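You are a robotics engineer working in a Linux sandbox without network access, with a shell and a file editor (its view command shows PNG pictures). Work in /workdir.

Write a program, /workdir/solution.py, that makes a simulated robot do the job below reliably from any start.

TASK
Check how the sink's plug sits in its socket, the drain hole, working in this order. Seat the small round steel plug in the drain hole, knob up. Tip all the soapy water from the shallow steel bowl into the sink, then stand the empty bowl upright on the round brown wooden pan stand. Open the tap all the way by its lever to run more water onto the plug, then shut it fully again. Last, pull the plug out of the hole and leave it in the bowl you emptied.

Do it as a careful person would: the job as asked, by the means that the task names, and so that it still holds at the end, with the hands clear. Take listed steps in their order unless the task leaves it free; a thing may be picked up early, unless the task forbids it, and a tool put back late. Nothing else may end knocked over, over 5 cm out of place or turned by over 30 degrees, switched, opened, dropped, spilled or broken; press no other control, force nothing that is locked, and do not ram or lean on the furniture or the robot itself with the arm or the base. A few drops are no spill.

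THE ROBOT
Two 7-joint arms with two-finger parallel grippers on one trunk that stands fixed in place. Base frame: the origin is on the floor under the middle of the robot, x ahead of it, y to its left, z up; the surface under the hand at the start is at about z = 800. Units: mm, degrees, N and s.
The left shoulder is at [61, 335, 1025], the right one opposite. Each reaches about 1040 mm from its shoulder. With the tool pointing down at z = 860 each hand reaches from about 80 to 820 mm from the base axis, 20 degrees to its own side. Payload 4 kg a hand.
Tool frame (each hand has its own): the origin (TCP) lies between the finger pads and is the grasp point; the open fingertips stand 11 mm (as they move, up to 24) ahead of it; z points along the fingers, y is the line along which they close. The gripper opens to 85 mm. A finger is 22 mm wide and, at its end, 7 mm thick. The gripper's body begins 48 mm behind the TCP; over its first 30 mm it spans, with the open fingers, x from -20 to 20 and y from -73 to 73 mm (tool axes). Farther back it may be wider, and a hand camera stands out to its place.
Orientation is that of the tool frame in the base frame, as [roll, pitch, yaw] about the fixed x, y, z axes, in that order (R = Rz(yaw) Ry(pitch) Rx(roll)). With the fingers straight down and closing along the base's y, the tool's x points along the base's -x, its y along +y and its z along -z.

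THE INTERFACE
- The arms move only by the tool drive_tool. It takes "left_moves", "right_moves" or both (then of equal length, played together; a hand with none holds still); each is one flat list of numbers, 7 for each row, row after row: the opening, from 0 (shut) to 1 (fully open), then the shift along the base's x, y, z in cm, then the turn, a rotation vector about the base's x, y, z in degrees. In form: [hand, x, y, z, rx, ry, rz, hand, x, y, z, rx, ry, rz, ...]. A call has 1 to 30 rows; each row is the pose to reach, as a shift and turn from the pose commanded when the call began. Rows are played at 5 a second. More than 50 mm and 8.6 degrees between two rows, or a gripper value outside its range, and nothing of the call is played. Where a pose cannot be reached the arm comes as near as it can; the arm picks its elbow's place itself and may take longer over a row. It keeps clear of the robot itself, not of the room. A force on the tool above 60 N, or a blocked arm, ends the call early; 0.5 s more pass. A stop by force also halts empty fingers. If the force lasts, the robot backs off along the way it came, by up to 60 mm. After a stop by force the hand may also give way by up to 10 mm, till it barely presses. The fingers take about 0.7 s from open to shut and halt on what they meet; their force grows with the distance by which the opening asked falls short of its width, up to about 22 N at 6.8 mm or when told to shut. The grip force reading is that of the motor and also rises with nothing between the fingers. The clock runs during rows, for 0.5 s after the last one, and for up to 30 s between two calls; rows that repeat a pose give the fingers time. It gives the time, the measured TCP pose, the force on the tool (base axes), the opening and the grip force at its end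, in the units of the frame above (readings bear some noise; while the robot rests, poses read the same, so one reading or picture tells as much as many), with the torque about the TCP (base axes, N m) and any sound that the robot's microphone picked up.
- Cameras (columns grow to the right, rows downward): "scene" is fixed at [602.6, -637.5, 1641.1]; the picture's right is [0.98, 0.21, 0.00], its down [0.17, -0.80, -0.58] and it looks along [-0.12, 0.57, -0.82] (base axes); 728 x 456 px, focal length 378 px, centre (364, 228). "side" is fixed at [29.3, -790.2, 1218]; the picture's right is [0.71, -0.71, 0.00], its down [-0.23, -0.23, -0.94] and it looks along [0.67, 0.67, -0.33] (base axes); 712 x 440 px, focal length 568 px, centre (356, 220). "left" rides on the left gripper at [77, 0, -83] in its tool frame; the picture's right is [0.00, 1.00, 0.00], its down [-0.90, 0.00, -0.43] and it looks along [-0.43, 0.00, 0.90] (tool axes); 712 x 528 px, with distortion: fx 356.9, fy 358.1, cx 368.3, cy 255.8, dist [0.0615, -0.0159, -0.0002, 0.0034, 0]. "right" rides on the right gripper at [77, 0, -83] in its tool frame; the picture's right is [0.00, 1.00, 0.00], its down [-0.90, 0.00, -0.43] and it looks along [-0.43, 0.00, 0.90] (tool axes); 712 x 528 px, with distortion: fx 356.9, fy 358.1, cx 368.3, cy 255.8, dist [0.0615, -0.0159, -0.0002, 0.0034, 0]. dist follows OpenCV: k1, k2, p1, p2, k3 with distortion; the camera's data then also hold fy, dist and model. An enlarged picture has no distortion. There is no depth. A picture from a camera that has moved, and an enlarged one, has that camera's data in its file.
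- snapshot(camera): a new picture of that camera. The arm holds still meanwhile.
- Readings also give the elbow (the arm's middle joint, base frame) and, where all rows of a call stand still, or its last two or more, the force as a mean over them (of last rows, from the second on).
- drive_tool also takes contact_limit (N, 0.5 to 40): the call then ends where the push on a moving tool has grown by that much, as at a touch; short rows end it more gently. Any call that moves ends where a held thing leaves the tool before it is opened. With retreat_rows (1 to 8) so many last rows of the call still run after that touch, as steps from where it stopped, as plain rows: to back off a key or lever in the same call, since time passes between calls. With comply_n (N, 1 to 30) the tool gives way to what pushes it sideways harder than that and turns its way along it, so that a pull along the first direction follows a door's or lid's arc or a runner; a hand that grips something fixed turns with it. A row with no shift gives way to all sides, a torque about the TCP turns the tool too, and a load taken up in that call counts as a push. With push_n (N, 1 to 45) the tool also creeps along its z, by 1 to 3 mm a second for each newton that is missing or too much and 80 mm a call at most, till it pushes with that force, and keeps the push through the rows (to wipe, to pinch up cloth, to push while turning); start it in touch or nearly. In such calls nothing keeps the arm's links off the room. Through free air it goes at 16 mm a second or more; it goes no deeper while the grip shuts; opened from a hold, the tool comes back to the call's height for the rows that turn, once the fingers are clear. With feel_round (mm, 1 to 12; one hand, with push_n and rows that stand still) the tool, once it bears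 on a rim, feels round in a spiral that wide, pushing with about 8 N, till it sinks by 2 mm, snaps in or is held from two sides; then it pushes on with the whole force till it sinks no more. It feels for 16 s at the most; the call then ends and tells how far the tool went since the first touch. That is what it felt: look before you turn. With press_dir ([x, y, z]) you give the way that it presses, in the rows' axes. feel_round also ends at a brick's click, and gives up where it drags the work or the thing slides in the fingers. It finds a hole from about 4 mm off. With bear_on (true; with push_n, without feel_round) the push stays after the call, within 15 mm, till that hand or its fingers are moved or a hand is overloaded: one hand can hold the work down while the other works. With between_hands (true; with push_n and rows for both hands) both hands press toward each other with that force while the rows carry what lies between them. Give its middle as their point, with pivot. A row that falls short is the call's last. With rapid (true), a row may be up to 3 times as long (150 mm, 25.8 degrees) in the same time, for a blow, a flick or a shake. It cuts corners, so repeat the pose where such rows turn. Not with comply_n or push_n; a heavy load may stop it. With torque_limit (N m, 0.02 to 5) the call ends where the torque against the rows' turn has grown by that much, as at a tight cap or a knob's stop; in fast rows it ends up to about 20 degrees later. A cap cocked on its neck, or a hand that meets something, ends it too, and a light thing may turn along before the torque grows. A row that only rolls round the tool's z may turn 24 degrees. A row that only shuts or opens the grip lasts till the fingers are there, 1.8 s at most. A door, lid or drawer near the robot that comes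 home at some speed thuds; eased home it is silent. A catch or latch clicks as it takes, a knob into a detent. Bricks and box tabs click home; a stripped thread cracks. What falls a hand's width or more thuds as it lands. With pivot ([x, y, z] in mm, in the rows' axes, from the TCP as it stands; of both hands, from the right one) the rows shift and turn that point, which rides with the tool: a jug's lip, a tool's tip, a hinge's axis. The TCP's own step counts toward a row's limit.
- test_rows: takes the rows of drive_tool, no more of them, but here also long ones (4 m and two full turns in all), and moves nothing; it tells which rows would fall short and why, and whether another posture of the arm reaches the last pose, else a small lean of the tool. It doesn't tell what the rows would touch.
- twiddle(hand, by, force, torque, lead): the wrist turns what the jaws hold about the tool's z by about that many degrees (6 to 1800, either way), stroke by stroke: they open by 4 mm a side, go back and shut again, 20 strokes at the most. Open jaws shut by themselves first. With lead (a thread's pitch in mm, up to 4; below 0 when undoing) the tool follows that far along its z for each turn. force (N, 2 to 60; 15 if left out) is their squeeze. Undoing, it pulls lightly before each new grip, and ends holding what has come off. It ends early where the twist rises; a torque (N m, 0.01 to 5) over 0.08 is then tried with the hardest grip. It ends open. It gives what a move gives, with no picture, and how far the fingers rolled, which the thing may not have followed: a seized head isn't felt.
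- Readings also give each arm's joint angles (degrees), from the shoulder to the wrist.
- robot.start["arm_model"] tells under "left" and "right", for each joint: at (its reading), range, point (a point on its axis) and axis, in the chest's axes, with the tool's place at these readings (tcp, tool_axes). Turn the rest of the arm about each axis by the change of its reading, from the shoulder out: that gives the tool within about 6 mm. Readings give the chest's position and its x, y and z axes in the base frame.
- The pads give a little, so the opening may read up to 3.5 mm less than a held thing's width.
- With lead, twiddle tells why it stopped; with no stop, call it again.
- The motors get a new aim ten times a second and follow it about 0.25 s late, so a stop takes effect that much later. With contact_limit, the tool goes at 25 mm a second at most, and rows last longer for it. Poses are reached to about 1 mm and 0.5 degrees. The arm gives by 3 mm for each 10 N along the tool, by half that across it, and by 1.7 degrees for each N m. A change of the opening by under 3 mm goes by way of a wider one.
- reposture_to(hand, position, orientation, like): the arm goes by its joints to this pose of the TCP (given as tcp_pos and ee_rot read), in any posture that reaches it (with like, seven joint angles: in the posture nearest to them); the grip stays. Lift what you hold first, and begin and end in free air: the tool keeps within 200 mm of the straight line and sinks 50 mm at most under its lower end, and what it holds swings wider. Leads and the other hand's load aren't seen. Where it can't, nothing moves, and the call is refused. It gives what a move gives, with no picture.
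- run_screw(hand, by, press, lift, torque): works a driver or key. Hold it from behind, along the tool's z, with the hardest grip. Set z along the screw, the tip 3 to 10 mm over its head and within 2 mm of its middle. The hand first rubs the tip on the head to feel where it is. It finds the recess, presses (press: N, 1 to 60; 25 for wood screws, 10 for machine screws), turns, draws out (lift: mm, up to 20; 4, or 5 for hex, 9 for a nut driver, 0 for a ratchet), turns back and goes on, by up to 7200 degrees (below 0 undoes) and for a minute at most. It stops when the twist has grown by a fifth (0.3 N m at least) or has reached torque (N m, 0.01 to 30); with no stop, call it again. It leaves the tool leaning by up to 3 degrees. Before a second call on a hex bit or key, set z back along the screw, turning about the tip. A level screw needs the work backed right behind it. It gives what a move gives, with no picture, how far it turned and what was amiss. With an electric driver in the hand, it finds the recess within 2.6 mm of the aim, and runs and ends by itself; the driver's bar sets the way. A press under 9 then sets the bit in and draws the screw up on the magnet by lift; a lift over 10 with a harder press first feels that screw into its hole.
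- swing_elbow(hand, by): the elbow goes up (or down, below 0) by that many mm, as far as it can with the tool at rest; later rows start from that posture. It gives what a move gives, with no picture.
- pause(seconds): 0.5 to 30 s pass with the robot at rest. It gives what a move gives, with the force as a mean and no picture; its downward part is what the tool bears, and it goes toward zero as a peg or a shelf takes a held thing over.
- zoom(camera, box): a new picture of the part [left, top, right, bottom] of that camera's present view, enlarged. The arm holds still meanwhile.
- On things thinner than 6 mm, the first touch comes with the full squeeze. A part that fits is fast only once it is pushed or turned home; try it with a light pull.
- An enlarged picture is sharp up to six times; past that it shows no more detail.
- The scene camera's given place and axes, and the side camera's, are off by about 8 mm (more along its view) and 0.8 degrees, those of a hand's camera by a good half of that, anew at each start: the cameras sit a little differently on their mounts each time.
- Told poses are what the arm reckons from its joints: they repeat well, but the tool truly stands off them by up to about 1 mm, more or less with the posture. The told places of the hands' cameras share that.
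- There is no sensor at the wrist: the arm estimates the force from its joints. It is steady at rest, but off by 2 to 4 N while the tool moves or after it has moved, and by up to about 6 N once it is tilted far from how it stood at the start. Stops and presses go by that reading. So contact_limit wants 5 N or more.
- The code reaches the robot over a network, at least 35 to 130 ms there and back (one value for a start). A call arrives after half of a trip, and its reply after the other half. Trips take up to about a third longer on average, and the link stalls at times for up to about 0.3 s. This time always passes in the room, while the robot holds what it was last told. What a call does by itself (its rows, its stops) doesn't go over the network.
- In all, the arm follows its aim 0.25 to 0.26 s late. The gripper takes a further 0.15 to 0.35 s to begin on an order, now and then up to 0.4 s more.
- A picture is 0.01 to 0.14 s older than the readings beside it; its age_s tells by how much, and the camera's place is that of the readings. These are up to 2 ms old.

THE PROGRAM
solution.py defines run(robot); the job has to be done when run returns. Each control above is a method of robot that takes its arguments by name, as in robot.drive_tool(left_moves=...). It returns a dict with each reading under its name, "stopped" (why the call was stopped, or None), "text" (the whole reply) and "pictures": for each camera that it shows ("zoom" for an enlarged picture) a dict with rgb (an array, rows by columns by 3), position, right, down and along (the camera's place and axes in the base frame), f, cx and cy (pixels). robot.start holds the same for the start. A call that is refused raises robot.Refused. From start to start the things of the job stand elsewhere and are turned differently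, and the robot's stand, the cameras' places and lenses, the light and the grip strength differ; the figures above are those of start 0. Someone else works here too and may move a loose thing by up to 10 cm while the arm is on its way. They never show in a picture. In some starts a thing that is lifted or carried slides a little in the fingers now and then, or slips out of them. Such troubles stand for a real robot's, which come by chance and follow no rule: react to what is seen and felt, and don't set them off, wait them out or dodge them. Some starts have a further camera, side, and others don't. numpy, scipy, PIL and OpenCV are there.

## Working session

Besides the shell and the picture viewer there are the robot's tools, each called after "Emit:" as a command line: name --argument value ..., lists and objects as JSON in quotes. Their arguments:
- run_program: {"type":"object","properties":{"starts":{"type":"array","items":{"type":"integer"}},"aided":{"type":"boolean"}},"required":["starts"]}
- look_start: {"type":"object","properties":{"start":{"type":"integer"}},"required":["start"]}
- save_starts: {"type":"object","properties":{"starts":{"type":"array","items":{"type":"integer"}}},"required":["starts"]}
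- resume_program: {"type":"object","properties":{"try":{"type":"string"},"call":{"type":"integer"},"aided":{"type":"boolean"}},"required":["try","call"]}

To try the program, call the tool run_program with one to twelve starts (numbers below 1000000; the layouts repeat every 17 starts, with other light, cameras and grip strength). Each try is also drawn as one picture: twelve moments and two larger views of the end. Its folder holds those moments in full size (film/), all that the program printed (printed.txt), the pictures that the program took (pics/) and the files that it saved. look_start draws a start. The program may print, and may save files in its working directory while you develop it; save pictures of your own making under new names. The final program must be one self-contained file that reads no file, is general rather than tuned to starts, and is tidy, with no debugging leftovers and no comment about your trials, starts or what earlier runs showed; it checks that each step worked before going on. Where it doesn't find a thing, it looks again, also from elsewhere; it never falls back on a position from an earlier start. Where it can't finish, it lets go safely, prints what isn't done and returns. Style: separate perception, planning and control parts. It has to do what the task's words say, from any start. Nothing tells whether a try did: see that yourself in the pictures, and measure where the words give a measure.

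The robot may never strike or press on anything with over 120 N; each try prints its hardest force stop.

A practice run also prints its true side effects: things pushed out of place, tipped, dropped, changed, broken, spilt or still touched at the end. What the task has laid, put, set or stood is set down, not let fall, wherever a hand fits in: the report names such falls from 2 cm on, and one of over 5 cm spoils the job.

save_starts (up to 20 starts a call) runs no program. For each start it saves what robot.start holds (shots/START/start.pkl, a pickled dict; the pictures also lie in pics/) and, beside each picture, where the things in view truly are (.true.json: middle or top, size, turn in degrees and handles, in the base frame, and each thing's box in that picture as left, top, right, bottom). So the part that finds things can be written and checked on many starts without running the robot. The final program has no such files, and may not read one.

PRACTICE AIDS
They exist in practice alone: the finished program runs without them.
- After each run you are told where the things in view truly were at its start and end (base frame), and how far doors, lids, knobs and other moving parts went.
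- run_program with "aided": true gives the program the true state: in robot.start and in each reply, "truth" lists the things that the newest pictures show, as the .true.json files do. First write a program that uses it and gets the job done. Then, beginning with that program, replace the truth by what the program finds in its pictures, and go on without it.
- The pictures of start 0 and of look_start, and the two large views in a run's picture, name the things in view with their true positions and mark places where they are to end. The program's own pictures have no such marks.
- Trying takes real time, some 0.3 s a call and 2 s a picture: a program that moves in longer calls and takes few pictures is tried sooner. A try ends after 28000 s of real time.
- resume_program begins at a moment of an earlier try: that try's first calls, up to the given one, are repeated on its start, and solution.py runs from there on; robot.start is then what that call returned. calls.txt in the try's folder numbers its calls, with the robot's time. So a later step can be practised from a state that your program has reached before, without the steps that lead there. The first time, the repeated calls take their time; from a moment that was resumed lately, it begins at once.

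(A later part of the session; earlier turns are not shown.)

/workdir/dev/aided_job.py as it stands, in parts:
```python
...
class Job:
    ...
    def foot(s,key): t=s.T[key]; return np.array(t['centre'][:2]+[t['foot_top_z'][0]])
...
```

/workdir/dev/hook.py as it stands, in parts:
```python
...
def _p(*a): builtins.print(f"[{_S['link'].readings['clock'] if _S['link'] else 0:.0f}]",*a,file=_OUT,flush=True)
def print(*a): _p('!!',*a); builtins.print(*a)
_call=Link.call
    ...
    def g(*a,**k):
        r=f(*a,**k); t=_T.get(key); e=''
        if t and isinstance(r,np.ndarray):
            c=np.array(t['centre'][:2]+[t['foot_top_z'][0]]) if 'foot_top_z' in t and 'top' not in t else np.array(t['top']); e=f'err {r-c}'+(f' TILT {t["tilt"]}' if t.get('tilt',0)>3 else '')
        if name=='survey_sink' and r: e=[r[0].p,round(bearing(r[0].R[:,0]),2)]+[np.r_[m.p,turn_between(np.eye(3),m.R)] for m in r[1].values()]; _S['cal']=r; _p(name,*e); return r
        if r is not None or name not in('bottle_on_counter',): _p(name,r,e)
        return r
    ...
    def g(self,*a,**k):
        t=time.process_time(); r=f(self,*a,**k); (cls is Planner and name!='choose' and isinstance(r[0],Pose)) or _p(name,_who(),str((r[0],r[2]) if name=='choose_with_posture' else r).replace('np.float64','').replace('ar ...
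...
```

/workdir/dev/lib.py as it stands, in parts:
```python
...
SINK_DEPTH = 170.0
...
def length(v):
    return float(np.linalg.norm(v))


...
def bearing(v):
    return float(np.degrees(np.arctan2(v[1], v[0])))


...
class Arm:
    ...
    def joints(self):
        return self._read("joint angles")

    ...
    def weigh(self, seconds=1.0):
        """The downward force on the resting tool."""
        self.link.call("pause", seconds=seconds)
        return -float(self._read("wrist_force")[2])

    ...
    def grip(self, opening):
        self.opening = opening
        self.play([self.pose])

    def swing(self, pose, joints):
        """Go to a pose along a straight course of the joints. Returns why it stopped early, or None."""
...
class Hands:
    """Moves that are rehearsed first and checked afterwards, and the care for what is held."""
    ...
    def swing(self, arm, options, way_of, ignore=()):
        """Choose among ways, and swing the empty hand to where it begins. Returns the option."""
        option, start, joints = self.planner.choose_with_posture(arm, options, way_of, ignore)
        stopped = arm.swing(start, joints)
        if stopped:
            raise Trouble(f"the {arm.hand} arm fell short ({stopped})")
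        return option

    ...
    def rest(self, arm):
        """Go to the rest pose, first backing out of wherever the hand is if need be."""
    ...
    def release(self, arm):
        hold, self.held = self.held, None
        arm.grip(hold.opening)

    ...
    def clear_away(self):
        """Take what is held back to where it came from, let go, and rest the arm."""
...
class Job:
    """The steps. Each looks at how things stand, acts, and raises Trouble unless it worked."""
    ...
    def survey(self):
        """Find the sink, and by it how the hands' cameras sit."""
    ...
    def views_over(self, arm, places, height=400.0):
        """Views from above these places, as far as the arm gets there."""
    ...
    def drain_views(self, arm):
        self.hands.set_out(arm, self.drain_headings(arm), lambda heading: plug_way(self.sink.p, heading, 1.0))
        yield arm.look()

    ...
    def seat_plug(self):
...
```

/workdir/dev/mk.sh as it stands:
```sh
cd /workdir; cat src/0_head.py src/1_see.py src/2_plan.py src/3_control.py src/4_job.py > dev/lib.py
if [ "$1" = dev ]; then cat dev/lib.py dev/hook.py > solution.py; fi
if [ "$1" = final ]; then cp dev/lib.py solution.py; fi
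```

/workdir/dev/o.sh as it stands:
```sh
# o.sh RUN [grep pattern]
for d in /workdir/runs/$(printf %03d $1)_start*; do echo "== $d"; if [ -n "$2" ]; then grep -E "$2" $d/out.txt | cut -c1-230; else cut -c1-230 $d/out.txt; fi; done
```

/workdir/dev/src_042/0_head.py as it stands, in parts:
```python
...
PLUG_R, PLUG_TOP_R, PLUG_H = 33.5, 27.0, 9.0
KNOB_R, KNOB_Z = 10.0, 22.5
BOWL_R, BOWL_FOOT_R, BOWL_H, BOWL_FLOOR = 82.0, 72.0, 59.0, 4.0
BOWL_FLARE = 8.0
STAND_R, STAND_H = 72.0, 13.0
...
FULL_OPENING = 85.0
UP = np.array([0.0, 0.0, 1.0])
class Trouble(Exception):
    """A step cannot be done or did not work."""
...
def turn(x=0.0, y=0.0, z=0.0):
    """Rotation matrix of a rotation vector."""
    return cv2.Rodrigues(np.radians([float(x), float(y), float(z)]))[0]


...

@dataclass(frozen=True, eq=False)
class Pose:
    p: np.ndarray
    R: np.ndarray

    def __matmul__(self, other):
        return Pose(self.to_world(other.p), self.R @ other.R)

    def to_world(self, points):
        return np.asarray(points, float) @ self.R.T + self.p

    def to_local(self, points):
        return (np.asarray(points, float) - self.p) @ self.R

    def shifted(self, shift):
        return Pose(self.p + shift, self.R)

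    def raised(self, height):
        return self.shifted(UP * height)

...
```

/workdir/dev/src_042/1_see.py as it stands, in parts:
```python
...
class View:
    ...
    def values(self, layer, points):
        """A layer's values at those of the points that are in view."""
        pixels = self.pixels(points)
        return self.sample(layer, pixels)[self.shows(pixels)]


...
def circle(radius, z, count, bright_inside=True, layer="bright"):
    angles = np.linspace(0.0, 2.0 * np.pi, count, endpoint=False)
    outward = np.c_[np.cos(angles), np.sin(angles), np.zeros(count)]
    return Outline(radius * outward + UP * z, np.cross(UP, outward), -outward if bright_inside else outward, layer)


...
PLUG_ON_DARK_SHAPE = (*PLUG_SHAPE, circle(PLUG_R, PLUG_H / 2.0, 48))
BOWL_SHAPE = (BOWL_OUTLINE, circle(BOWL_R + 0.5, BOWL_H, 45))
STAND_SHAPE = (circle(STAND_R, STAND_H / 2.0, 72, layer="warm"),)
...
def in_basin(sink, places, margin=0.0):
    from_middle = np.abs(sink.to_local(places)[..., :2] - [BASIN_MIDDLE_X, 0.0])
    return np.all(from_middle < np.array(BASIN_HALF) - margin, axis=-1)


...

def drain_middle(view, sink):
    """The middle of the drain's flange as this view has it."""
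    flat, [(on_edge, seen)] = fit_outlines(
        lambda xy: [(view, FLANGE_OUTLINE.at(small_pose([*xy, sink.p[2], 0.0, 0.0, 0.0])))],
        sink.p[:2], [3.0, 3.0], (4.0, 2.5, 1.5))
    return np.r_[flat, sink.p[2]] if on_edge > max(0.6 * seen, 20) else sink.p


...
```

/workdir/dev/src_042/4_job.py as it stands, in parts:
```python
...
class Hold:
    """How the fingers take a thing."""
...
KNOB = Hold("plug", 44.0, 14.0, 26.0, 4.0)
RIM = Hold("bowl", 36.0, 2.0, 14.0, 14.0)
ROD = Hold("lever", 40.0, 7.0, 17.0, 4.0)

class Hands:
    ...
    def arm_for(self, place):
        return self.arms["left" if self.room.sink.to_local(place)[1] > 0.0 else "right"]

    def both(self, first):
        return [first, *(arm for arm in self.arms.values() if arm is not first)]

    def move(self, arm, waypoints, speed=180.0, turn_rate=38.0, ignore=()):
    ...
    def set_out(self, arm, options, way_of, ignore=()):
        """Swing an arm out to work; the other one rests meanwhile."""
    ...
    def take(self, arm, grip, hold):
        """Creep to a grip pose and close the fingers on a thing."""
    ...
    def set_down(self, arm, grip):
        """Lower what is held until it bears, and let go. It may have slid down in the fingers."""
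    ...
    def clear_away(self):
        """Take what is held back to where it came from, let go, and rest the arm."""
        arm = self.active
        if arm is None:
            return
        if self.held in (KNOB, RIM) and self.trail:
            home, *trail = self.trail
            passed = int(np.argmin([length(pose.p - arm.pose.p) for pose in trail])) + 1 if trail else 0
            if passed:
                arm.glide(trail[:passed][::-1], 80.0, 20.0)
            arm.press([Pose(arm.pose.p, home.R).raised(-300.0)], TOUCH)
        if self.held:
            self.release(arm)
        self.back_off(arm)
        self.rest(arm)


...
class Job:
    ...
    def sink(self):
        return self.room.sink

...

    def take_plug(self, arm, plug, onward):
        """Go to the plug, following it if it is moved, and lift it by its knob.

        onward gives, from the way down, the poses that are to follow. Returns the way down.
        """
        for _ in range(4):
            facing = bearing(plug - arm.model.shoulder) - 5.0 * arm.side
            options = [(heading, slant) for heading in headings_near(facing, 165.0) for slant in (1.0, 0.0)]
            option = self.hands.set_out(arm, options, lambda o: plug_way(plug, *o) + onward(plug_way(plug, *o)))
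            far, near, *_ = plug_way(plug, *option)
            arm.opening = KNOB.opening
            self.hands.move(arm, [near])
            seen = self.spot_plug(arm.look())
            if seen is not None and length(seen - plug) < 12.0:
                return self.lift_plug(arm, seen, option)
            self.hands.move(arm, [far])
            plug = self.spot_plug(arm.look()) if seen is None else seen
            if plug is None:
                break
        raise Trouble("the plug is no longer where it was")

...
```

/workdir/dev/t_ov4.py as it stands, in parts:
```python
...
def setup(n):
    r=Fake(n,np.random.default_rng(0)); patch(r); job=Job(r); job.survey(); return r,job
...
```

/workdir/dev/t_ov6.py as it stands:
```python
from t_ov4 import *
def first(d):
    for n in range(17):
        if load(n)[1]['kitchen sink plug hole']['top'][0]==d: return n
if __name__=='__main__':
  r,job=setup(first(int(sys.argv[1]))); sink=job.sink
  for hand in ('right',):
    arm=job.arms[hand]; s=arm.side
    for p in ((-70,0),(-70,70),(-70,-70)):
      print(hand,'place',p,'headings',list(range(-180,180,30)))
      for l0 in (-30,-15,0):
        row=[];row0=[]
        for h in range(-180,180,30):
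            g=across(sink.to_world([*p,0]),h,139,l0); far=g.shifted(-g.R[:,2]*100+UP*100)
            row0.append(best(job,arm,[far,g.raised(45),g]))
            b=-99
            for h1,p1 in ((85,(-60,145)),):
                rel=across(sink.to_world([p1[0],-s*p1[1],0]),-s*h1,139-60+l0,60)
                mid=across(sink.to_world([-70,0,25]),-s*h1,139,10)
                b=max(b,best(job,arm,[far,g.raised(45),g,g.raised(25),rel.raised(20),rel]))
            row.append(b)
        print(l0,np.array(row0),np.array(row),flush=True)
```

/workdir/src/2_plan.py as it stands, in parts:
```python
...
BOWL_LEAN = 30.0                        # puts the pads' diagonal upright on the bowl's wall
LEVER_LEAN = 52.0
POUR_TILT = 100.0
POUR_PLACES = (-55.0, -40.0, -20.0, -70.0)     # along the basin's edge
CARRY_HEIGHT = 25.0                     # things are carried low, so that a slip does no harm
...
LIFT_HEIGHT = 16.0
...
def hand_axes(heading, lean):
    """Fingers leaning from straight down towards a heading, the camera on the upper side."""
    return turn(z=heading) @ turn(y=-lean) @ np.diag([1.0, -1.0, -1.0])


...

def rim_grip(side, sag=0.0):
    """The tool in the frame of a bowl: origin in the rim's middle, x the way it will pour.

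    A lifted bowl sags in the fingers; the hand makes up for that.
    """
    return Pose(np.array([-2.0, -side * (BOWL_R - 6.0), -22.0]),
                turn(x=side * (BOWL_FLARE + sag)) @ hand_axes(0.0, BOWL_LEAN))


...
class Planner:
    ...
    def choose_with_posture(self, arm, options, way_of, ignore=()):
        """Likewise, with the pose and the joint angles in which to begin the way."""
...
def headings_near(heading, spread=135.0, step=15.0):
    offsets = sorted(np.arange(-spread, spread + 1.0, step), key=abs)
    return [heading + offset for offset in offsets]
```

```bash
cd /workdir && cat dev/ed.py; python - <<'E'
def rep(p,a,b):
    s=open(p).read(); assert s.count(a)==1,(p,a,s.count(a)); open(p,'w').write(s.replace(a,b))
rep('src/0_head.py',"""KNOB_R, KNOB_Z = 10.0, 22.5
""","""KNOB_R, KNOB_Z, KNOB_TOP = 10.0, 22.5, 27.0
HOLE_R, HOLE_Z = 4.8, 7.7               # the hole in the plug's hollow underside
ON_KNOB, SLOPING = 180.0, 139.0         # tilts at which an overturned plug comes to rest
""")
rep('src/0_head.py','''ROD = Hold("lever"''','''DISC = Hold("plug", FULL_OPENING, 58.0, 72.0, 4.0)
ROD = Hold("lever"''') if 'ROD = Hold' in open('src/0_head.py').read() else rep('src/4_job.py','''ROD = Hold("lever"''','''DISC = Hold("plug", FULL_OPENING, 58.0, 72.0, 4.0)
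ROD = Hold("lever"''')
rep('src/1_see.py','''BOWL_SHAPE = (''','''UNDERSIDE_SHAPE = (circle(PLUG_R, 1.0, 48, layer="lines"), circle(HOLE_R, HOLE_Z, 16, bright_inside=False))
BOWL_SHAPE = (''')
rep('src/1_see.py','''def drain_middle(view, sink):''','''@dataclass(frozen=True, eq=False)
class TiltedPlug:
    """A plug that rests with its rim's middle over a place, its knob tilted from upright towards a heading."""
    place: np.ndarray
    heading: float
    tilt: float

    @property
    def pose(self):
        height = KNOB_TOP if abs(self.tilt) == ON_KNOB else PLUG_R * abs(np.sin(np.radians(self.tilt)))
        return Pose(self.place + UP * height, turn(z=self.heading) @ turn(y=self.tilt))

    def reversed(self):
        """The same, told from the opposite heading."""
        return TiltedPlug(self.place, self.heading + 180.0, -self.tilt)


def drain_middle(view, sink):''')
rep('src/2_plan.py','''def rim_grip(side, sag=0.0):''','''def disc_grip(plug, lean):
    """The tool across the level diameter of a tilted plug."""
    axes = hand_axes(plug.heading, lean)
    return Pose(plug.pose.p - 4.0 * axes[:, 2], axes)


def turnover_way(start, end, lift):
    """Tool poses that move the plug between two grips: far, just above, there, lifted, across, just above, there."""
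    lifted = start.raised(lift)
    return [start.shifted(100.0 * (UP - start.R[:, 2])), start.raised(45.0), start, lifted,
            end.raised(max(lifted.p[2] - end.p[2], CARRY_HEIGHT)), end.raised(LIFT_HEIGHT), end]


def righting_grips(sink, side, plug):
    """Pairs of grips that bring a sloping plug so near to upright that it tips on to its foot.

    The hand takes it from its high side, camera down, and lets go lying along the basin, camera up.
    """
    for lean, x, heading in product((-30.0, -20.0) if plug.tilt == SLOPING else (), (-50.0, 20.0), (85.0, 95.0)):
        steep = TiltedPlug(sink.to_world([x, -side * 145.0, 0.0]), -side * heading, SLOPING + lean - RIGHTING_LEAN)
        yield disc_grip(plug, lean), disc_grip(steep, RIGHTING_LEAN)


def laying_grips(sink, side, plug):
    """Pairs of grips that lay an overturned plug before the drain, sloping, its high side towards either arm."""
    headings = [plug.heading] if plug.tilt == SLOPING else headings_near(-side * 60.0, 60.0, 60.0)
    for lean, heading, high_side in product((0.0, 18.0, 36.0, -15.0, -30.0), headings, (side * 75.0, -side * 75.0)):
        start = TiltedPlug(plug.place, heading, plug.tilt)
        end = TiltedPlug(sink.to_world([-90.0, 0.0, 0.0]), high_side, SLOPING)
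        for start, end in ((start, end), (start.reversed(), end.reversed())):
            yield disc_grip(start, lean), disc_grip(end, lean + start.tilt - end.tilt)


def rim_grip(side, sag=0.0):''')
rep('src/2_plan.py','''LEVER_LEAN = 52.0
''','''LEVER_LEAN = 52.0
RIGHTING_LEAN = 60.0                    # the most that the basin's length allows
''')
rep('src/4_job.py','''        if self.held in (KNOB, RIM) and self.trail:''','''        if self.held in (KNOB, DISC, RIM) and self.trail:''')
rep('src/4_job.py','''    def take_plug(self, arm, plug, onward):''','''    def turn_plug(self, plug):
        """Right an overturned plug or, where no hand gets at it for that, lay it down handier."""
        lift = CARRY_HEIGHT + (0.0 if in_basin(self.sink, plug.place) else BOWL_H + STAND_H)
        for grips_of, arm in product((righting_grips, laying_grips), self.hands.both(self.hands.arm_for(plug.place))):
            try:
                grips = self.hands.set_out(arm, list(grips_of(self.sink, arm.side, plug)),
                                           lambda pair: turnover_way(*pair, lift))
                break
            except Trouble:
                continue
        else:
            raise Trouble("the plug lies overturned where no hand gets at it")
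        _, above, start, lifted, *across, end = turnover_way(*grips, lift)
        arm.opening = DISC.opening
        self.hands.move(arm, [above], speed=110.0)
        self.hands.take(arm, start, DISC)
        self.hands.move(arm, [lifted], speed=50.0)
        self.hands.move(arm, across, speed=130.0)
        self.hands.set_down(arm, end)
        self.hands.move(arm, [arm.pose.raised(45.0), end.shifted(100.0 * (UP - end.R[:, 2]))], speed=110.0)

    def take_plug(self, arm, plug, onward):''')
E
sh dev/mk.sh; cd dev; cat > t_ov7.py <<'E'
from t_ov6 import *
r,job=setup(first(int(sys.argv[1]))); sink=job.sink; rng=np.random.default_rng(int(sys.argv[1]))
def feas(f,arm,plug):
    try: o=job.hands.planner.choose_with_posture(arm,list(f(sink,arm.side,plug)),lambda pair:turnover_way(*pair,25.)); return 'Y'
    except Trouble: return '-'
for h in (-90,-75,-60,60,75,90):
    plug=TiltedPlug(sink.to_world([-90.,0,0]),h,SLOPING); print('handy',h,[feas(righting_grips,a,plug) for a in job.arms.values()],flush=True)
for k in range(int(sys.argv[2])):
    p=[rng.uniform(-180,110),rng.uniform(-190,190),0]; plug=TiltedPlug(sink.to_world(p),rng.uniform(-180,180),SLOPING if rng.random()<.75 else ON_KNOB)
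    t=time.process_time(); s=''
    for f in (righting_grips,laying_grips):
        for a in job.hands.both(job.hands.arm_for(plug.place)):
            s+=feas(f,a,plug)
            if s[-1]=='Y': break
        if s[-1]=='Y': break
    print(np.array(p[:2]),round(plug.heading),plug.tilt,s,f'{time.process_time()-t:.0f}s',flush=True)
E
(python t_ov7.py 573 25 > /tmp/a.txt &  python t_ov7.py 723 25 > /tmp/b.txt; wait); paste /tmp/a.txt /tmp/b.txt | column -t -s$'\t'
```

```text
def edit(path, pairs):
    path='/workdir/src/'+path
    s=open(path).read()
    for a,b in pairs:
        if isinstance(a,tuple):
            i=s.index(a[0]); j=s.index(a[1],i) if a[1] else len(s); s=s[:i]+b+s[j:]
        else:
            assert s.count(a)==1,(path,a,s.count(a)); s=s.replace(a,b)
    open(path,'w').write(s)bash: column: command not found
```

```bash
cat /tmp/a.txt /tmp/b.txt
```

```text
handy -90 ['-', 'Y']
handy -75 ['-', 'Y']
handy -60 ['-', 'Y']
handy 60 ['Y', '-']
handy 75 ['Y', '-']
handy 90 ['Y', '-']
[-133.  174.] 114 139.0 --Y 4s
[-153. -142.] -128 180.0 --Y 7s
[-57.  15.] -123 139.0 Y 1s
[-140.  -32.] -29 180.0 --Y 5s
[ 11. 145.] -148 139.0 Y 1s
[-143.  -21.] 41 139.0 -Y 2s
[ -47. -171.] -58 139.0 --Y 5s
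[-22. 168.] -13 180.0 --Y 6s
[-53.  51.] -118 180.0 --Y 4s
[-112. -117.] -100 139.0 --Y 4s
[-15. -84.] -61 180.0 --Y 3s
[-27.   3.] -110 180.0 ---- 13s
[-59.  73.] 111 139.0 --Y 4s
[-99. -34.] -116 139.0 --Y 4s
[-107.  170.] -36 180.0 --Y 7s
[  82. -153.] -2 139.0 ---- 6s
[-73. 119.] -20 180.0 --Y 3s
[39. 38.] 12 139.0 --Y 4s
[27. 66.] 93 139.0 Y 1s
[47.  9.] 177 139.0 --Y 5s
[28. 21.] 113 139.0 --Y 4s
[ 58. 119.] 170 180.0 --Y 3s
[ 29. 166.] -74 139.0 ---- 7s
[-175.    1.] 8 139.0 ---- 8s
[-36. -24.] 70 139.0 -Y 2s
handy -90 ['-', 'Y']
handy -75 ['-', 'Y']
handy -60 ['-', 'Y']
handy 60 ['Y', '-']
handy 75 ['Y', '-']
handy 90 ['Y', '-']
[-104.  -17.] -112 180.0 --Y 3s
[-57.  88.] 111 139.0 --Y 3s
[107. -12.] -169 139.0 ---- 4s
[ -28. -149.] -169 180.0 --Y 3s
[ 34. -35.] -28 180.0 ---- 10s
[-100.   68.] 161 139.0 --Y 4s
[ -66. -176.] -10 180.0 --Y 6s
[-177.   37.] 173 180.0 ---- 12s
[ 49. -99.] 157 180.0 ---- 9s
[  54. -128.] -5 180.0 ---- 10s
[-146. -129.] -65 139.0 ---- 6s
[ -59. -143.] 62 139.0 --Y 3s
[ -2. -71.] -19 139.0 --Y 3s
[42. 66.] 20 180.0 ---- 10s
[-148.   58.] -33 139.0 --Y 4s
[ 47. 135.] -179 139.0 Y 1s
[-135.  -69.] -164 180.0 --Y 4s
[  31. -122.] -59 139.0 ---- 4s
[-17. 101.] -127 139.0 Y 1s
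[-157.  -87.] -78 139.0 ---- 6s
[  7. -35.] 10 139.0 --Y 3s
[ -65. -123.] -153 139.0 --Y 4s
[-148.  -47.] -89 139.0 ---- 6s
[  1. 144.] -169 180.0 --Y 3s
[99. 71.] -5 180.0 ---- 10s
```

```bash
cd /workdir && cat > dev/e50.py <<'E'

def _truth(job):
    _T.pop('plug',None)
    for cam in ('scene','left','right'):
        _call(job.arms['left'].link,'snapshot',camera=cam)
        t=next((t for t in job.arms['left'].link.readings.get('truth',[]) if t['name']=='plug'),None)
        if t: _T['plug']=t; return t
def _true_plug(job):
    t=_truth(job)
    if t is None: _p('TRUTH none'); return None
    c=np.array(t['centre'],float); d=np.array(t['handles'][0])-c
    _p('TRUTH',c-job.sink.p,'tilt',t['tilt'],'az',round(bearing(d)))
    floor=630. if c[2]<700 else 800.
    if t['tilt']<20: return np.r_[c[:2],floor]
    if t['tilt']>170: return TiltedPlug(np.r_[c[:2],floor],0.,ON_KNOB)
    return TiltedPlug(np.r_[c[:2]-8.8*d[:2]/length(d[:2]),floor],bearing(d),SLOPING)
def _drop(job,plug,rng):
    H=job.hands; arm=H.arm_for(plug); s=arm.side
    def way(o):
        axes=hand_axes(o[0],o[1]); g=Pose(plug+UP*KNOB_Z-axes@np.array([0,0,14.]),axes); return [g.shifted(100*(UP-axes[:,2])),g.raised(30),g]
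    for arm in H.both(arm):
        try: o=H.set_out(arm,[(h,l) for l in (-10,0,-20,15) for h in headings_near(-arm.side*60,150,30)],way); break
        except Trouble: pass
    s=arm.side
    w=way(o); arm.opening=KNOB.opening; H.move(arm,w[1:2]); H.take(arm,w[2],KNOB); H.move(arm,[w[1],w[0]])
    P=job.sink.to_world([rng.uniform(-110,0),-s*rng.uniform(20,130),SINK_DEPTH+rng.uniform(30,70)])
    H.swing(arm,[(h,l) for l in (100,90,80) for h in (-s*70,-s*85,-s*55)],lambda o:[Pose(P,hand_axes(*o))])
    H.release(arm); arm.weigh(1.); H.rest(arm)
def _run(robot):
    job=Job(robot); job.survey(); job.seat_plug(); rng=np.random.default_rng(int(job.arms['left'].joints[0]*1000)%1000)
    for k in range(14):
        plug=_true_plug(job)
        if plug is None: break
        try:
            if isinstance(plug,TiltedPlug):
                for arm in job.hands.both(job.hands.arm_for(plug.place))[:1]:
                    for v in chain(job.drain_views(arm),job.views_over(arm,[plug.place,plug.place+[-90,70,0],plug.place+[-90,-70,0]],300.)): pass
                job.turn_plug(plug); job.hands.rest(job.hands.active)
            else: _drop(job,plug,rng)
        except Trouble as t:
            print(t); job.hands.clear_away()
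            if 'no hand' in str(t): break
    _true_plug(job)
_take=Hands.take
def _tk(self,arm,grip,hold):
    try: _take(self,arm,grip,hold)
    finally: _p('TAKE',hold.name,arm.hand,arm.width,arm.pose.p-grip.p)
Hands.take=_tk
_sd=Hands.set_down
def _sdn(self,arm,grip):
    _p('SETDOWN from',arm.pose.p-grip.p,arm.width)
    if self.held is DISC: _call(arm.link,'snapshot',camera='scene'); _p('  in hand',[(t['centre'],t['tilt']) for t in arm.link.readings['truth'] if t['name']=='plug'])
    _sd(self,arm,grip); _p('SETDOWN at',arm.pose.p-grip.p)
Hands.set_down=_sdn
E
sh dev/mk.sh; cat dev/lib.py dev/hook.py dev/e50.py > solution.py; python -c "import ast;ast.parse(open('solution.py').read())"
```

```text
(no output)
```

Emit:
run_program --starts '[0,3]' --aided true

```text
start 0: the program ran to its end; ended at 756 s after 387 calls; force stops 0; side effects: sink sink drain1 plug was dropped, not set down; picture: runs/045_start0/film.png
truly, at the start (base frame, mm): plug middle [605.0, 317.0, 813.0], turned -127.0 degrees; kitchen sink plug hole top [623.0, 0.0, 630.0], turned -90.0 degrees; steel bowl of soapy water middle [480.0, -390.0, 829.0], turned 43.0 degrees; sink bowl middle [594.0, 0.0, 642.0], turned -90.0 degrees; wooden pan stand middle [739.0, -367.0, 807.0], turned 80.0 degrees; tap lever middle [828.0, -60.0, 872.0], turned to 0.0 degrees (shut 0.0, open 40.0); tap spout middle [750.0, 0.0, 1072.0], turned to 0.0 degrees (shut 0.0, open 60.0); kitchen scale middle [470.0, -630.0, 809.0], turned -90.0 degrees
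truly, at the end (base frame, mm): plug middle [613.0, 184.0, 643.0], turned -179.0 degrees; kitchen sink plug hole top [623.0, 0.0, 630.0], turned -90.0 degrees; steel bowl of soapy water middle [480.0, -390.0, 829.0], turned 43.0 degrees; sink bowl middle [594.0, 0.0, 642.0], turned -90.0 degrees; wooden pan stand middle [739.0, -367.0, 807.0], turned 80.0 degrees; tap lever middle [828.0, -60.0, 872.0], turned to 0.0 degrees (shut 0.0, open 40.0); tap spout middle [750.0, 0.0, 1072.0], turned to 0.0 degrees (shut 0.0, open 60.0); washing-up liquid middle [875.0, 390.0, 912.0], turned -90.0 degrees
truly, parts that move: tap lever turns from 0 (shut) to 40 (open) degrees: 0 at the start, 0 to 0 on the way, 0 at the end; tap spout turns from 0 (shut) to 60 (open) degrees: 0 at the start, 0 to 0 on the way, 0 at the end; left sink cupboard door turns from 0 (shut) to 94 (open) degrees: 0 at the start, 0 to 0 on the way, 0 at the end; right sink cupboard door turns from 0 (shut) to 94 (open) degrees: 0 at the start, 0 to 0 on the way, 0 at the end; dial turns from 0 (shut) to 355 (open) degrees: 0 at the start, 0 to 0 on the way, 0 at the end
the way ahead is not clear
the fingers missed the plug

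start 3: the program ran to its end; ended at 864 s after 427 calls; force stops 0; side effects: sink sink drain1 plug tipped; sink sink drain1 plug was dropped, not set down; picture: runs/045_start3/film.png
truly, at the start (base frame, mm): plug middle [461.0, 455.0, 813.0], turned 117.0 degrees; kitchen sink plug hole top [723.0, 0.0, 630.0], turned -90.0 degrees; steel bowl of soapy water middle [486.0, -415.0, 829.0], turned 95.0 degrees; sink bowl middle [694.0, 0.0, 642.0], turned -90.0 degrees; wooden pan stand middle [704.0, -412.0, 807.0], turned -126.0 degrees; tap lever middle [928.0, -60.0, 872.0], turned to 0.0 degrees (shut 0.0, open 40.0); tap spout middle [850.0, 0.0, 1072.0], turned to 0.0 degrees (shut 0.0, open 60.0)
truly, at the end (base frame, mm): plug middle [633.0, -10.0, 647.0], turned 80.0 degrees; kitchen sink plug hole top [723.0, 0.0, 630.0], turned -90.0 degrees; steel bowl of soapy water middle [486.0, -415.0, 829.0], turned 95.0 degrees; sink bowl middle [694.0, 0.0, 642.0], turned -90.0 degrees; wooden pan stand middle [704.0, -412.0, 807.0], turned -126.0 degrees; tap lever middle [928.0, -60.0, 872.0], turned to 0.0 degrees (shut 0.0, open 40.0); washing-up liquid middle [825.0, 390.0, 912.0], turned -90.0 degrees; tap spout middle [850.0, 0.0, 1072.0], turned to 0.0 degrees (shut 0.0, open 60.0)
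truly, parts that move: tap lever turns from 0 (shut) to 40 (open) degrees: 0 at the start, 0 to 0 on the way, 0 at the end; tap spout turns from 0 (shut) to 60 (open) degrees: 0 at the start, 0 to 0 on the way, 0 at the end; left sink cupboard door turns from 0 (shut) to 94 (open) degrees: 0 at the start, 0 to 0 on the way, 0 at the end; right sink cupboard door turns from 0 (shut) to 94 (open) degrees: 0 at the start, 0 to 0 on the way, 0 at the end
the fingers missed the plug
the plug slipped out of the fingers
```

```bash
cd /workdir && sh dev/o.sh 45 'TRUTH|TAKE|SETDOWN|in hand|!!|stop|DEV' | cut -c1-170
```

```text
== /workdir/runs/045_start0
[45] DEV swing survey [ 3.6  2.3  0.  93.5 -0.7 59.1  1.6] [ 7.7  2.2  4.1 93.7 -0.7 59.1  1.5]
[65] DEV swing survey [ 5.   2.4  0.  93.4 -0.  59.1  0. ] [11.3  2.1  6.6 93.9 -0.4 58.8  0.5]
[67] DEV swing rest_view [ 4.   3.2  0.  92.3 -0.5 59.5  1.1] [ 8.   3.2  3.9 92.3 -0.4 59.5  1. ]
[84] TAKE plug left 20.3 [-0.3 -1.  -0.2]
[93] SETDOWN from [-0.2  0.5 16.2] 20.3
[95] stop seat_plug  [619.8, 2.8, 669.5] [-1.5, 0.0, 1.8] 20.3
[97] SETDOWN at [-0.4  0.4  0. ]
[105] TAKE plug left 20.3 [ 0.7  0.1 -0.1]
[108] SETDOWN from [-0.3  0.  15.8] 20.3
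[110] stop seat_plug  [619.1, 3.4, 669.9] [-1.3, 0.5, 2.9] 20.3
[111] SETDOWN at [ 1.  -0.3  0.1]
[126] TRUTH [-1.1 -0.5 11. ] tilt 0 az 0
[144] TAKE plug right 20.8 [-0.1 -0.4  0.4]
[183] DEV swing  [ 4.4  2.9  0.  92.6 -0.3 59.5  0.7] [ 9.4  2.8  5.6 92.5 -1.  59.8  1.5]
[184] TRUTH [-38.1 110.5  11. ] tilt 0 az 0
[198] TAKE plug left 20.0 [0.2 0.6 0.7]
[224] DEV swing  [ 4.   3.2  0.  92.3 -0.5 59.5  1.1] [-0.6  3.3 -5.2 92.4  0.3 59.4  0.3]
[226] TRUTH [ -81.1 -111.5   11. ] tilt 0 az 0
[238] TAKE plug right 20.8 [-0.3 -0.   0.3]
[262] DEV swing  [ 4.4  2.9  0.  92.6 -0.3 59.5  0.7] [ 0.4  2.9 -4.2 92.7  0.  59.3  0.4]
[264] TRUTH [-99.1 140.5  11. ] tilt 0 az 0
[274] TAKE plug left 20.0 [0.5 0.  0.8]
[299] DEV swing  [ 4.   3.2  0.  92.3 -0.5 59.5  1.1] [-0.8  3.5 -5.3 92.   0.2 59.7  0.5]
[301] TRUTH [-25.1 -93.5  11. ] tilt 0 az 0
[311] TAKE plug right 20.3 [-0.  -0.3  0.2]
[349] TRUTH [-17.1 130.5  15. ] tilt 139 az 0
[396] TAKE plug left 67.1 [ 0.6 -0.2 -0.1]
[403] SETDOWN from [-0.1 -0.2 15.4] 67.1
[403]   in hand [([575.0, -151.0, 683.0], 60)]
[406] stop turn_plug  [575.5, -140.9, 660.6] [0.4, -0.4, 1.6] 67.1
[407] SETDOWN at [ 0.7 -0.1 -2.1]
[407] !! the way ahead is not clear
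[425] TRUTH [ -49.1 -122.5   11. ] tilt 0 az 0
[437] TAKE plug right 43.9 [-0.4  0.   0.1]
[437] !! the fingers missed the plug
[446] TRUTH [  30.9 -157.5   11. ] tilt 0 az 0
[458] TAKE plug right 20.8 [0.3 0.3 0.2]
[486] DEV swing  [ 4.4  2.9  0.  92.6 -0.3 59.5  0.7] [ 9.   2.8  4.9 92.7 -0.6 59.5  1.1]
[488] TRUTH [-60.1 104.5  11. ] tilt 0 az 0
[501] TAKE plug left 20.0 [-0.5  0.5  0.4]
[527] DEV swing  [ 4.   3.2  0.  92.3 -0.5 59.5  1.1] [-1.6  3.3 -6.  92.1  0.  59.5  0.7]
[529] TRUTH [-118.1  -83.5   15. ] tilt 139 az -22
[547] DEV swing views_over [ 29.5  30.2   0.  125.2  17.6  -0.4 -17.1] [ 28.9  30.1  -0.6 125.   -9.2  -0.1  10. ]
[553] DEV swing views_over [ 4.4  2.9  0.  92.6 -0.3 59.5  0.7] [ 7.6  2.9  3.8 92.6 -1.  59.6  1.4]
[568] TAKE plug right 65.5 [ 1.  -0.6  0.5]
[578] SETDOWN from [-0.4 -0.2 16.1] 65.5
[578]   in hand [([573.0, 150.0, 679.0], 49)]
[580] stop turn_plug  [576.2, 141.9, 660.6] [1.4, 1.4, 5.6] 65.5
[581] SETDOWN at [ 0.1 -0.5  1.3]
[594] DEV swing  [32.7  2.4 30.  93.4 -2.4 59.6  2.8] [25.7  2.3 22.5 93.3 -1.8 59.5  2.2]
[594] TRUTH [-49.1 127.5  11. ] tilt 0 az 0
[609] TAKE plug left 20.8 [ 0.  -0.4 -0.1]
[632] DEV swing  [ 4.   3.2  0.  92.3 -0.5 59.5  1.1] [ 0.3  3.1 -4.2 92.5  0.1 59.1  0.4]
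[634] TRUTH [ -33.1 -151.5   11. ] tilt 0 az 0
[648] TAKE plug right 20.8 [-0.2  0.3  0.3]
[674] TRUTH [-44.1  63.5  11. ] tilt 0 az 0
[689] TAKE plug left 20.8 [ 0.1 -0.9  0. ]
[713] DEV swing  [32.2  2.7 30.  93.1 -2.8 59.6  3.4] [27.7  2.6 25.3 93.3 -2.7 59.1  3.5]
[714] TRUTH [ -90.1 -181.5   11. ] tilt 0 az 0
[730] TAKE plug right 20.8 [-0.3  0.1  0.7]
[755] TRUTH [-12.1 183.5  11. ] tilt 0 az 0
== /workdir/runs/045_start3
[83] TAKE plug left 20.8 [ 0.4 -0.   1.2]
[95] SETDOWN from [-0.8 -0.8 15.7] 20.8
[97] stop seat_plug  [718.3, -0.1, 669.7] [-1.7, -0.1, 0.9] 20.8
[98] SETDOWN at [ 0.6 -0.6  1.5]
[112] TRUTH [ 1.5 -0.4 12.6] tilt 0 az 0
[130] TAKE plug right 20.5 [ 0.5  0.1 -0.6]
[171] TRUTH [-32.5  90.6  16.6] tilt 139 az -72
[218] TAKE plug left 65.6 [-0.  -0.5 -0.7]
[227] SETDOWN from [-0.3  0.5 15.4] 65.6
[227]   in hand [([635.0, 10.0, 661.0], 141)]
[230] stop turn_plug  [634.0, 0.3, 657.4] [-0.4, -1.5, 0.4] 65.6
[231] SETDOWN at [ 0.5 -0.1  0.9]
[242] TRUTH [-87.5   8.6  16.6] tilt 139 az 79
[283] TAKE plug left 66.4 [-0.2 -0.   0.5]
[295] DEV glide turn_plug [ 26.7  72.7  24.7  61.8 -64.   63.1 -58.8] [ 16.1  84.7  -7.   54.8 -79.1  48.7 130.6] [ 18.3  84.3  -1.7  54.9 -84.3  51.7 131.2]
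[295] SETDOWN from [ 0.1 -0.2 16.9] 65.6
[295]   in hand [([674.0, -151.0, 680.0], 49)]
[297] stop turn_plug  [673.6, -141.5, 658.8] [-0.5, 1.2, 0.3] 65.6
[298] SETDOWN at [-0.1  0.6  0.9]
[312] TRUTH [ -51.5 -128.4   12.6] tilt 0 az 0
[328] TAKE plug right 44.3 [-0.5 -0.   0.5]
[328] !! the fingers missed the plug
[338] TRUTH [ -99.5 -100.4   12.6] tilt 0 az 0
[350] TAKE plug right 20.8 [-0.3  0.2  0.1]
[376] TRUTH [-97.5  80.6  16.6] tilt 140 az 135
[382] DEV swing drain_views [ 42.6  40.4  30.  100.8 -79.4  23.2  77.4] [ 40.3  39.8  26.6 100.8 -78.3  21.4  77.6]
[394] DEV swing views_over [ 31.8  41.3   0.   98.   34.9  22.9 -62. ] [ 33.2  41.4   2.1  97.8  31.4  22.6 -58.8]
[426] TAKE plug left 68.0 [0.3 0.  1.4]
[431] SETDOWN from [-0.6  0.4 16.4] 68.0
[431]   in hand [([636.0, 9.0, 662.0], 141)]
[433] stop turn_plug  [634.1, 0.9, 657.4] [0.2, -0.1, 1.3] 68.0
[434] SETDOWN at [0.6 0.5 0.9]
[447] TRUTH [-86.5   8.6  16.6] tilt 140 az 68
[487] TAKE plug left 67.5 [0.1 0.5 0.4]
[499] DEV glide turn_plug [ 25.6  76.   25.3  52.8 -59.7  70.5 -55.9] [ 11.9  85.9 -17.7  54.5 -67.9  43.  128.4] [ 13.5  85.4 -13.7  54.1 -71.5  45.3 128.6]
[499] SETDOWN from [-0.  -0.3 15.9] 68.0
[499]   in hand [([674.0, -152.0, 677.0], 57)]
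[500] stop turn_plug  [673.1, -141.6, 662.2] [-0.3, 2.4, 0.5] 68.0
[502] stop turn_plug  [673.3, -141.4, 661.9] [-0.6, 2.3, 0.4] 68.0
[503] SETDOWN at [ 0.1 -0.1  3.9]
[517] TRUTH [ -52.5 -126.4   12.6] tilt 0 az 0
[531] TAKE plug right 20.0 [-0.4  0.4  0.6]
[533] !! STOP  stopped in row 8 (right hand): the held thing left the tool; the commanded pose is now the measured one [665.2, -113.7, 816.8] [-3.1, 0.2, -1.8] 0.0
[535] !! the plug slipped out of the fingers
[546] TRUTH [ -52.5 -127.4   12.6] tilt 0 az 0
[561] TAKE plug right 20.0 [ 0.1  0.4 -0.2]
[585] TRUTH [-51.5  28.6  16.6] tilt 139 az -18
[627] TAKE plug left 65.1 [0.1 0.  0. ]
[633] SETDOWN from [-0.  -0.3 15.6] 65.1
[633]   in hand [([635.0, 9.0, 663.0], 138)]
[635] stop turn_plug  [633.8, -1.3, 655.5] [-0.2, -1.4, 0.8] 65.1
[637] SETDOWN at [ 0.7 -0.5 -0.7]
[649] TRUTH [-87.5   8.6  16.6] tilt 138 az 81
[655] DEV swing drain_views [ 42.9  40.4  30.  100.7 -79.1  22.8  76.6] [ 40.7  39.8  26.7 100.7 -77.9  21.1  76.5]
[690] TAKE plug left 65.9 [0.8 0.2 0.4]
[702] SETDOWN from [ 0.2  0.1 16.4] 65.9
[702]   in hand [([673.0, -149.0, 680.0], 49)]
[704] stop turn_plug  [673.4, -141.5, 657.6] [-1.3, 1.9, 0.8] 65.9
[705] SETDOWN at [ 0.3 -0.4 -0.2]
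[719] TRUTH [ -47.5 -127.4   12.6] tilt 0 az 0
[734] TAKE plug right 20.8 [0.3 0.1 0.1]
[757] TRUTH [-62.5  86.6  12.6] tilt 0 az 0
[771] TAKE plug left 20.0 [-0.2  0.1  0.5]
[797] TRUTH [-97.5 -79.4  16.6] tilt 139 az -112
[814] DEV swing views_over [ 32.4  41.2   0.   98.1  35.2  23.1 -62.8] [ 33.6  41.2   2.1  98.1  31.8  22.4 -60.1]
[843] TAKE plug right 67.2 [0.1 0.2 1.1]
[848] SETDOWN from [ 0.  -0.  16.2] 66.4
[848]   in hand [([635.0, -8.0, 663.0], 140)]
[850] stop turn_plug  [633.8, -0.1, 656.9] [-1.9, 0.3, -0.7] 66.4
[851] SETDOWN at [-0.5 -0.9  0.6]
[864] TRUTH [-90.5 -10.4  16.6] tilt 139 az -68
```

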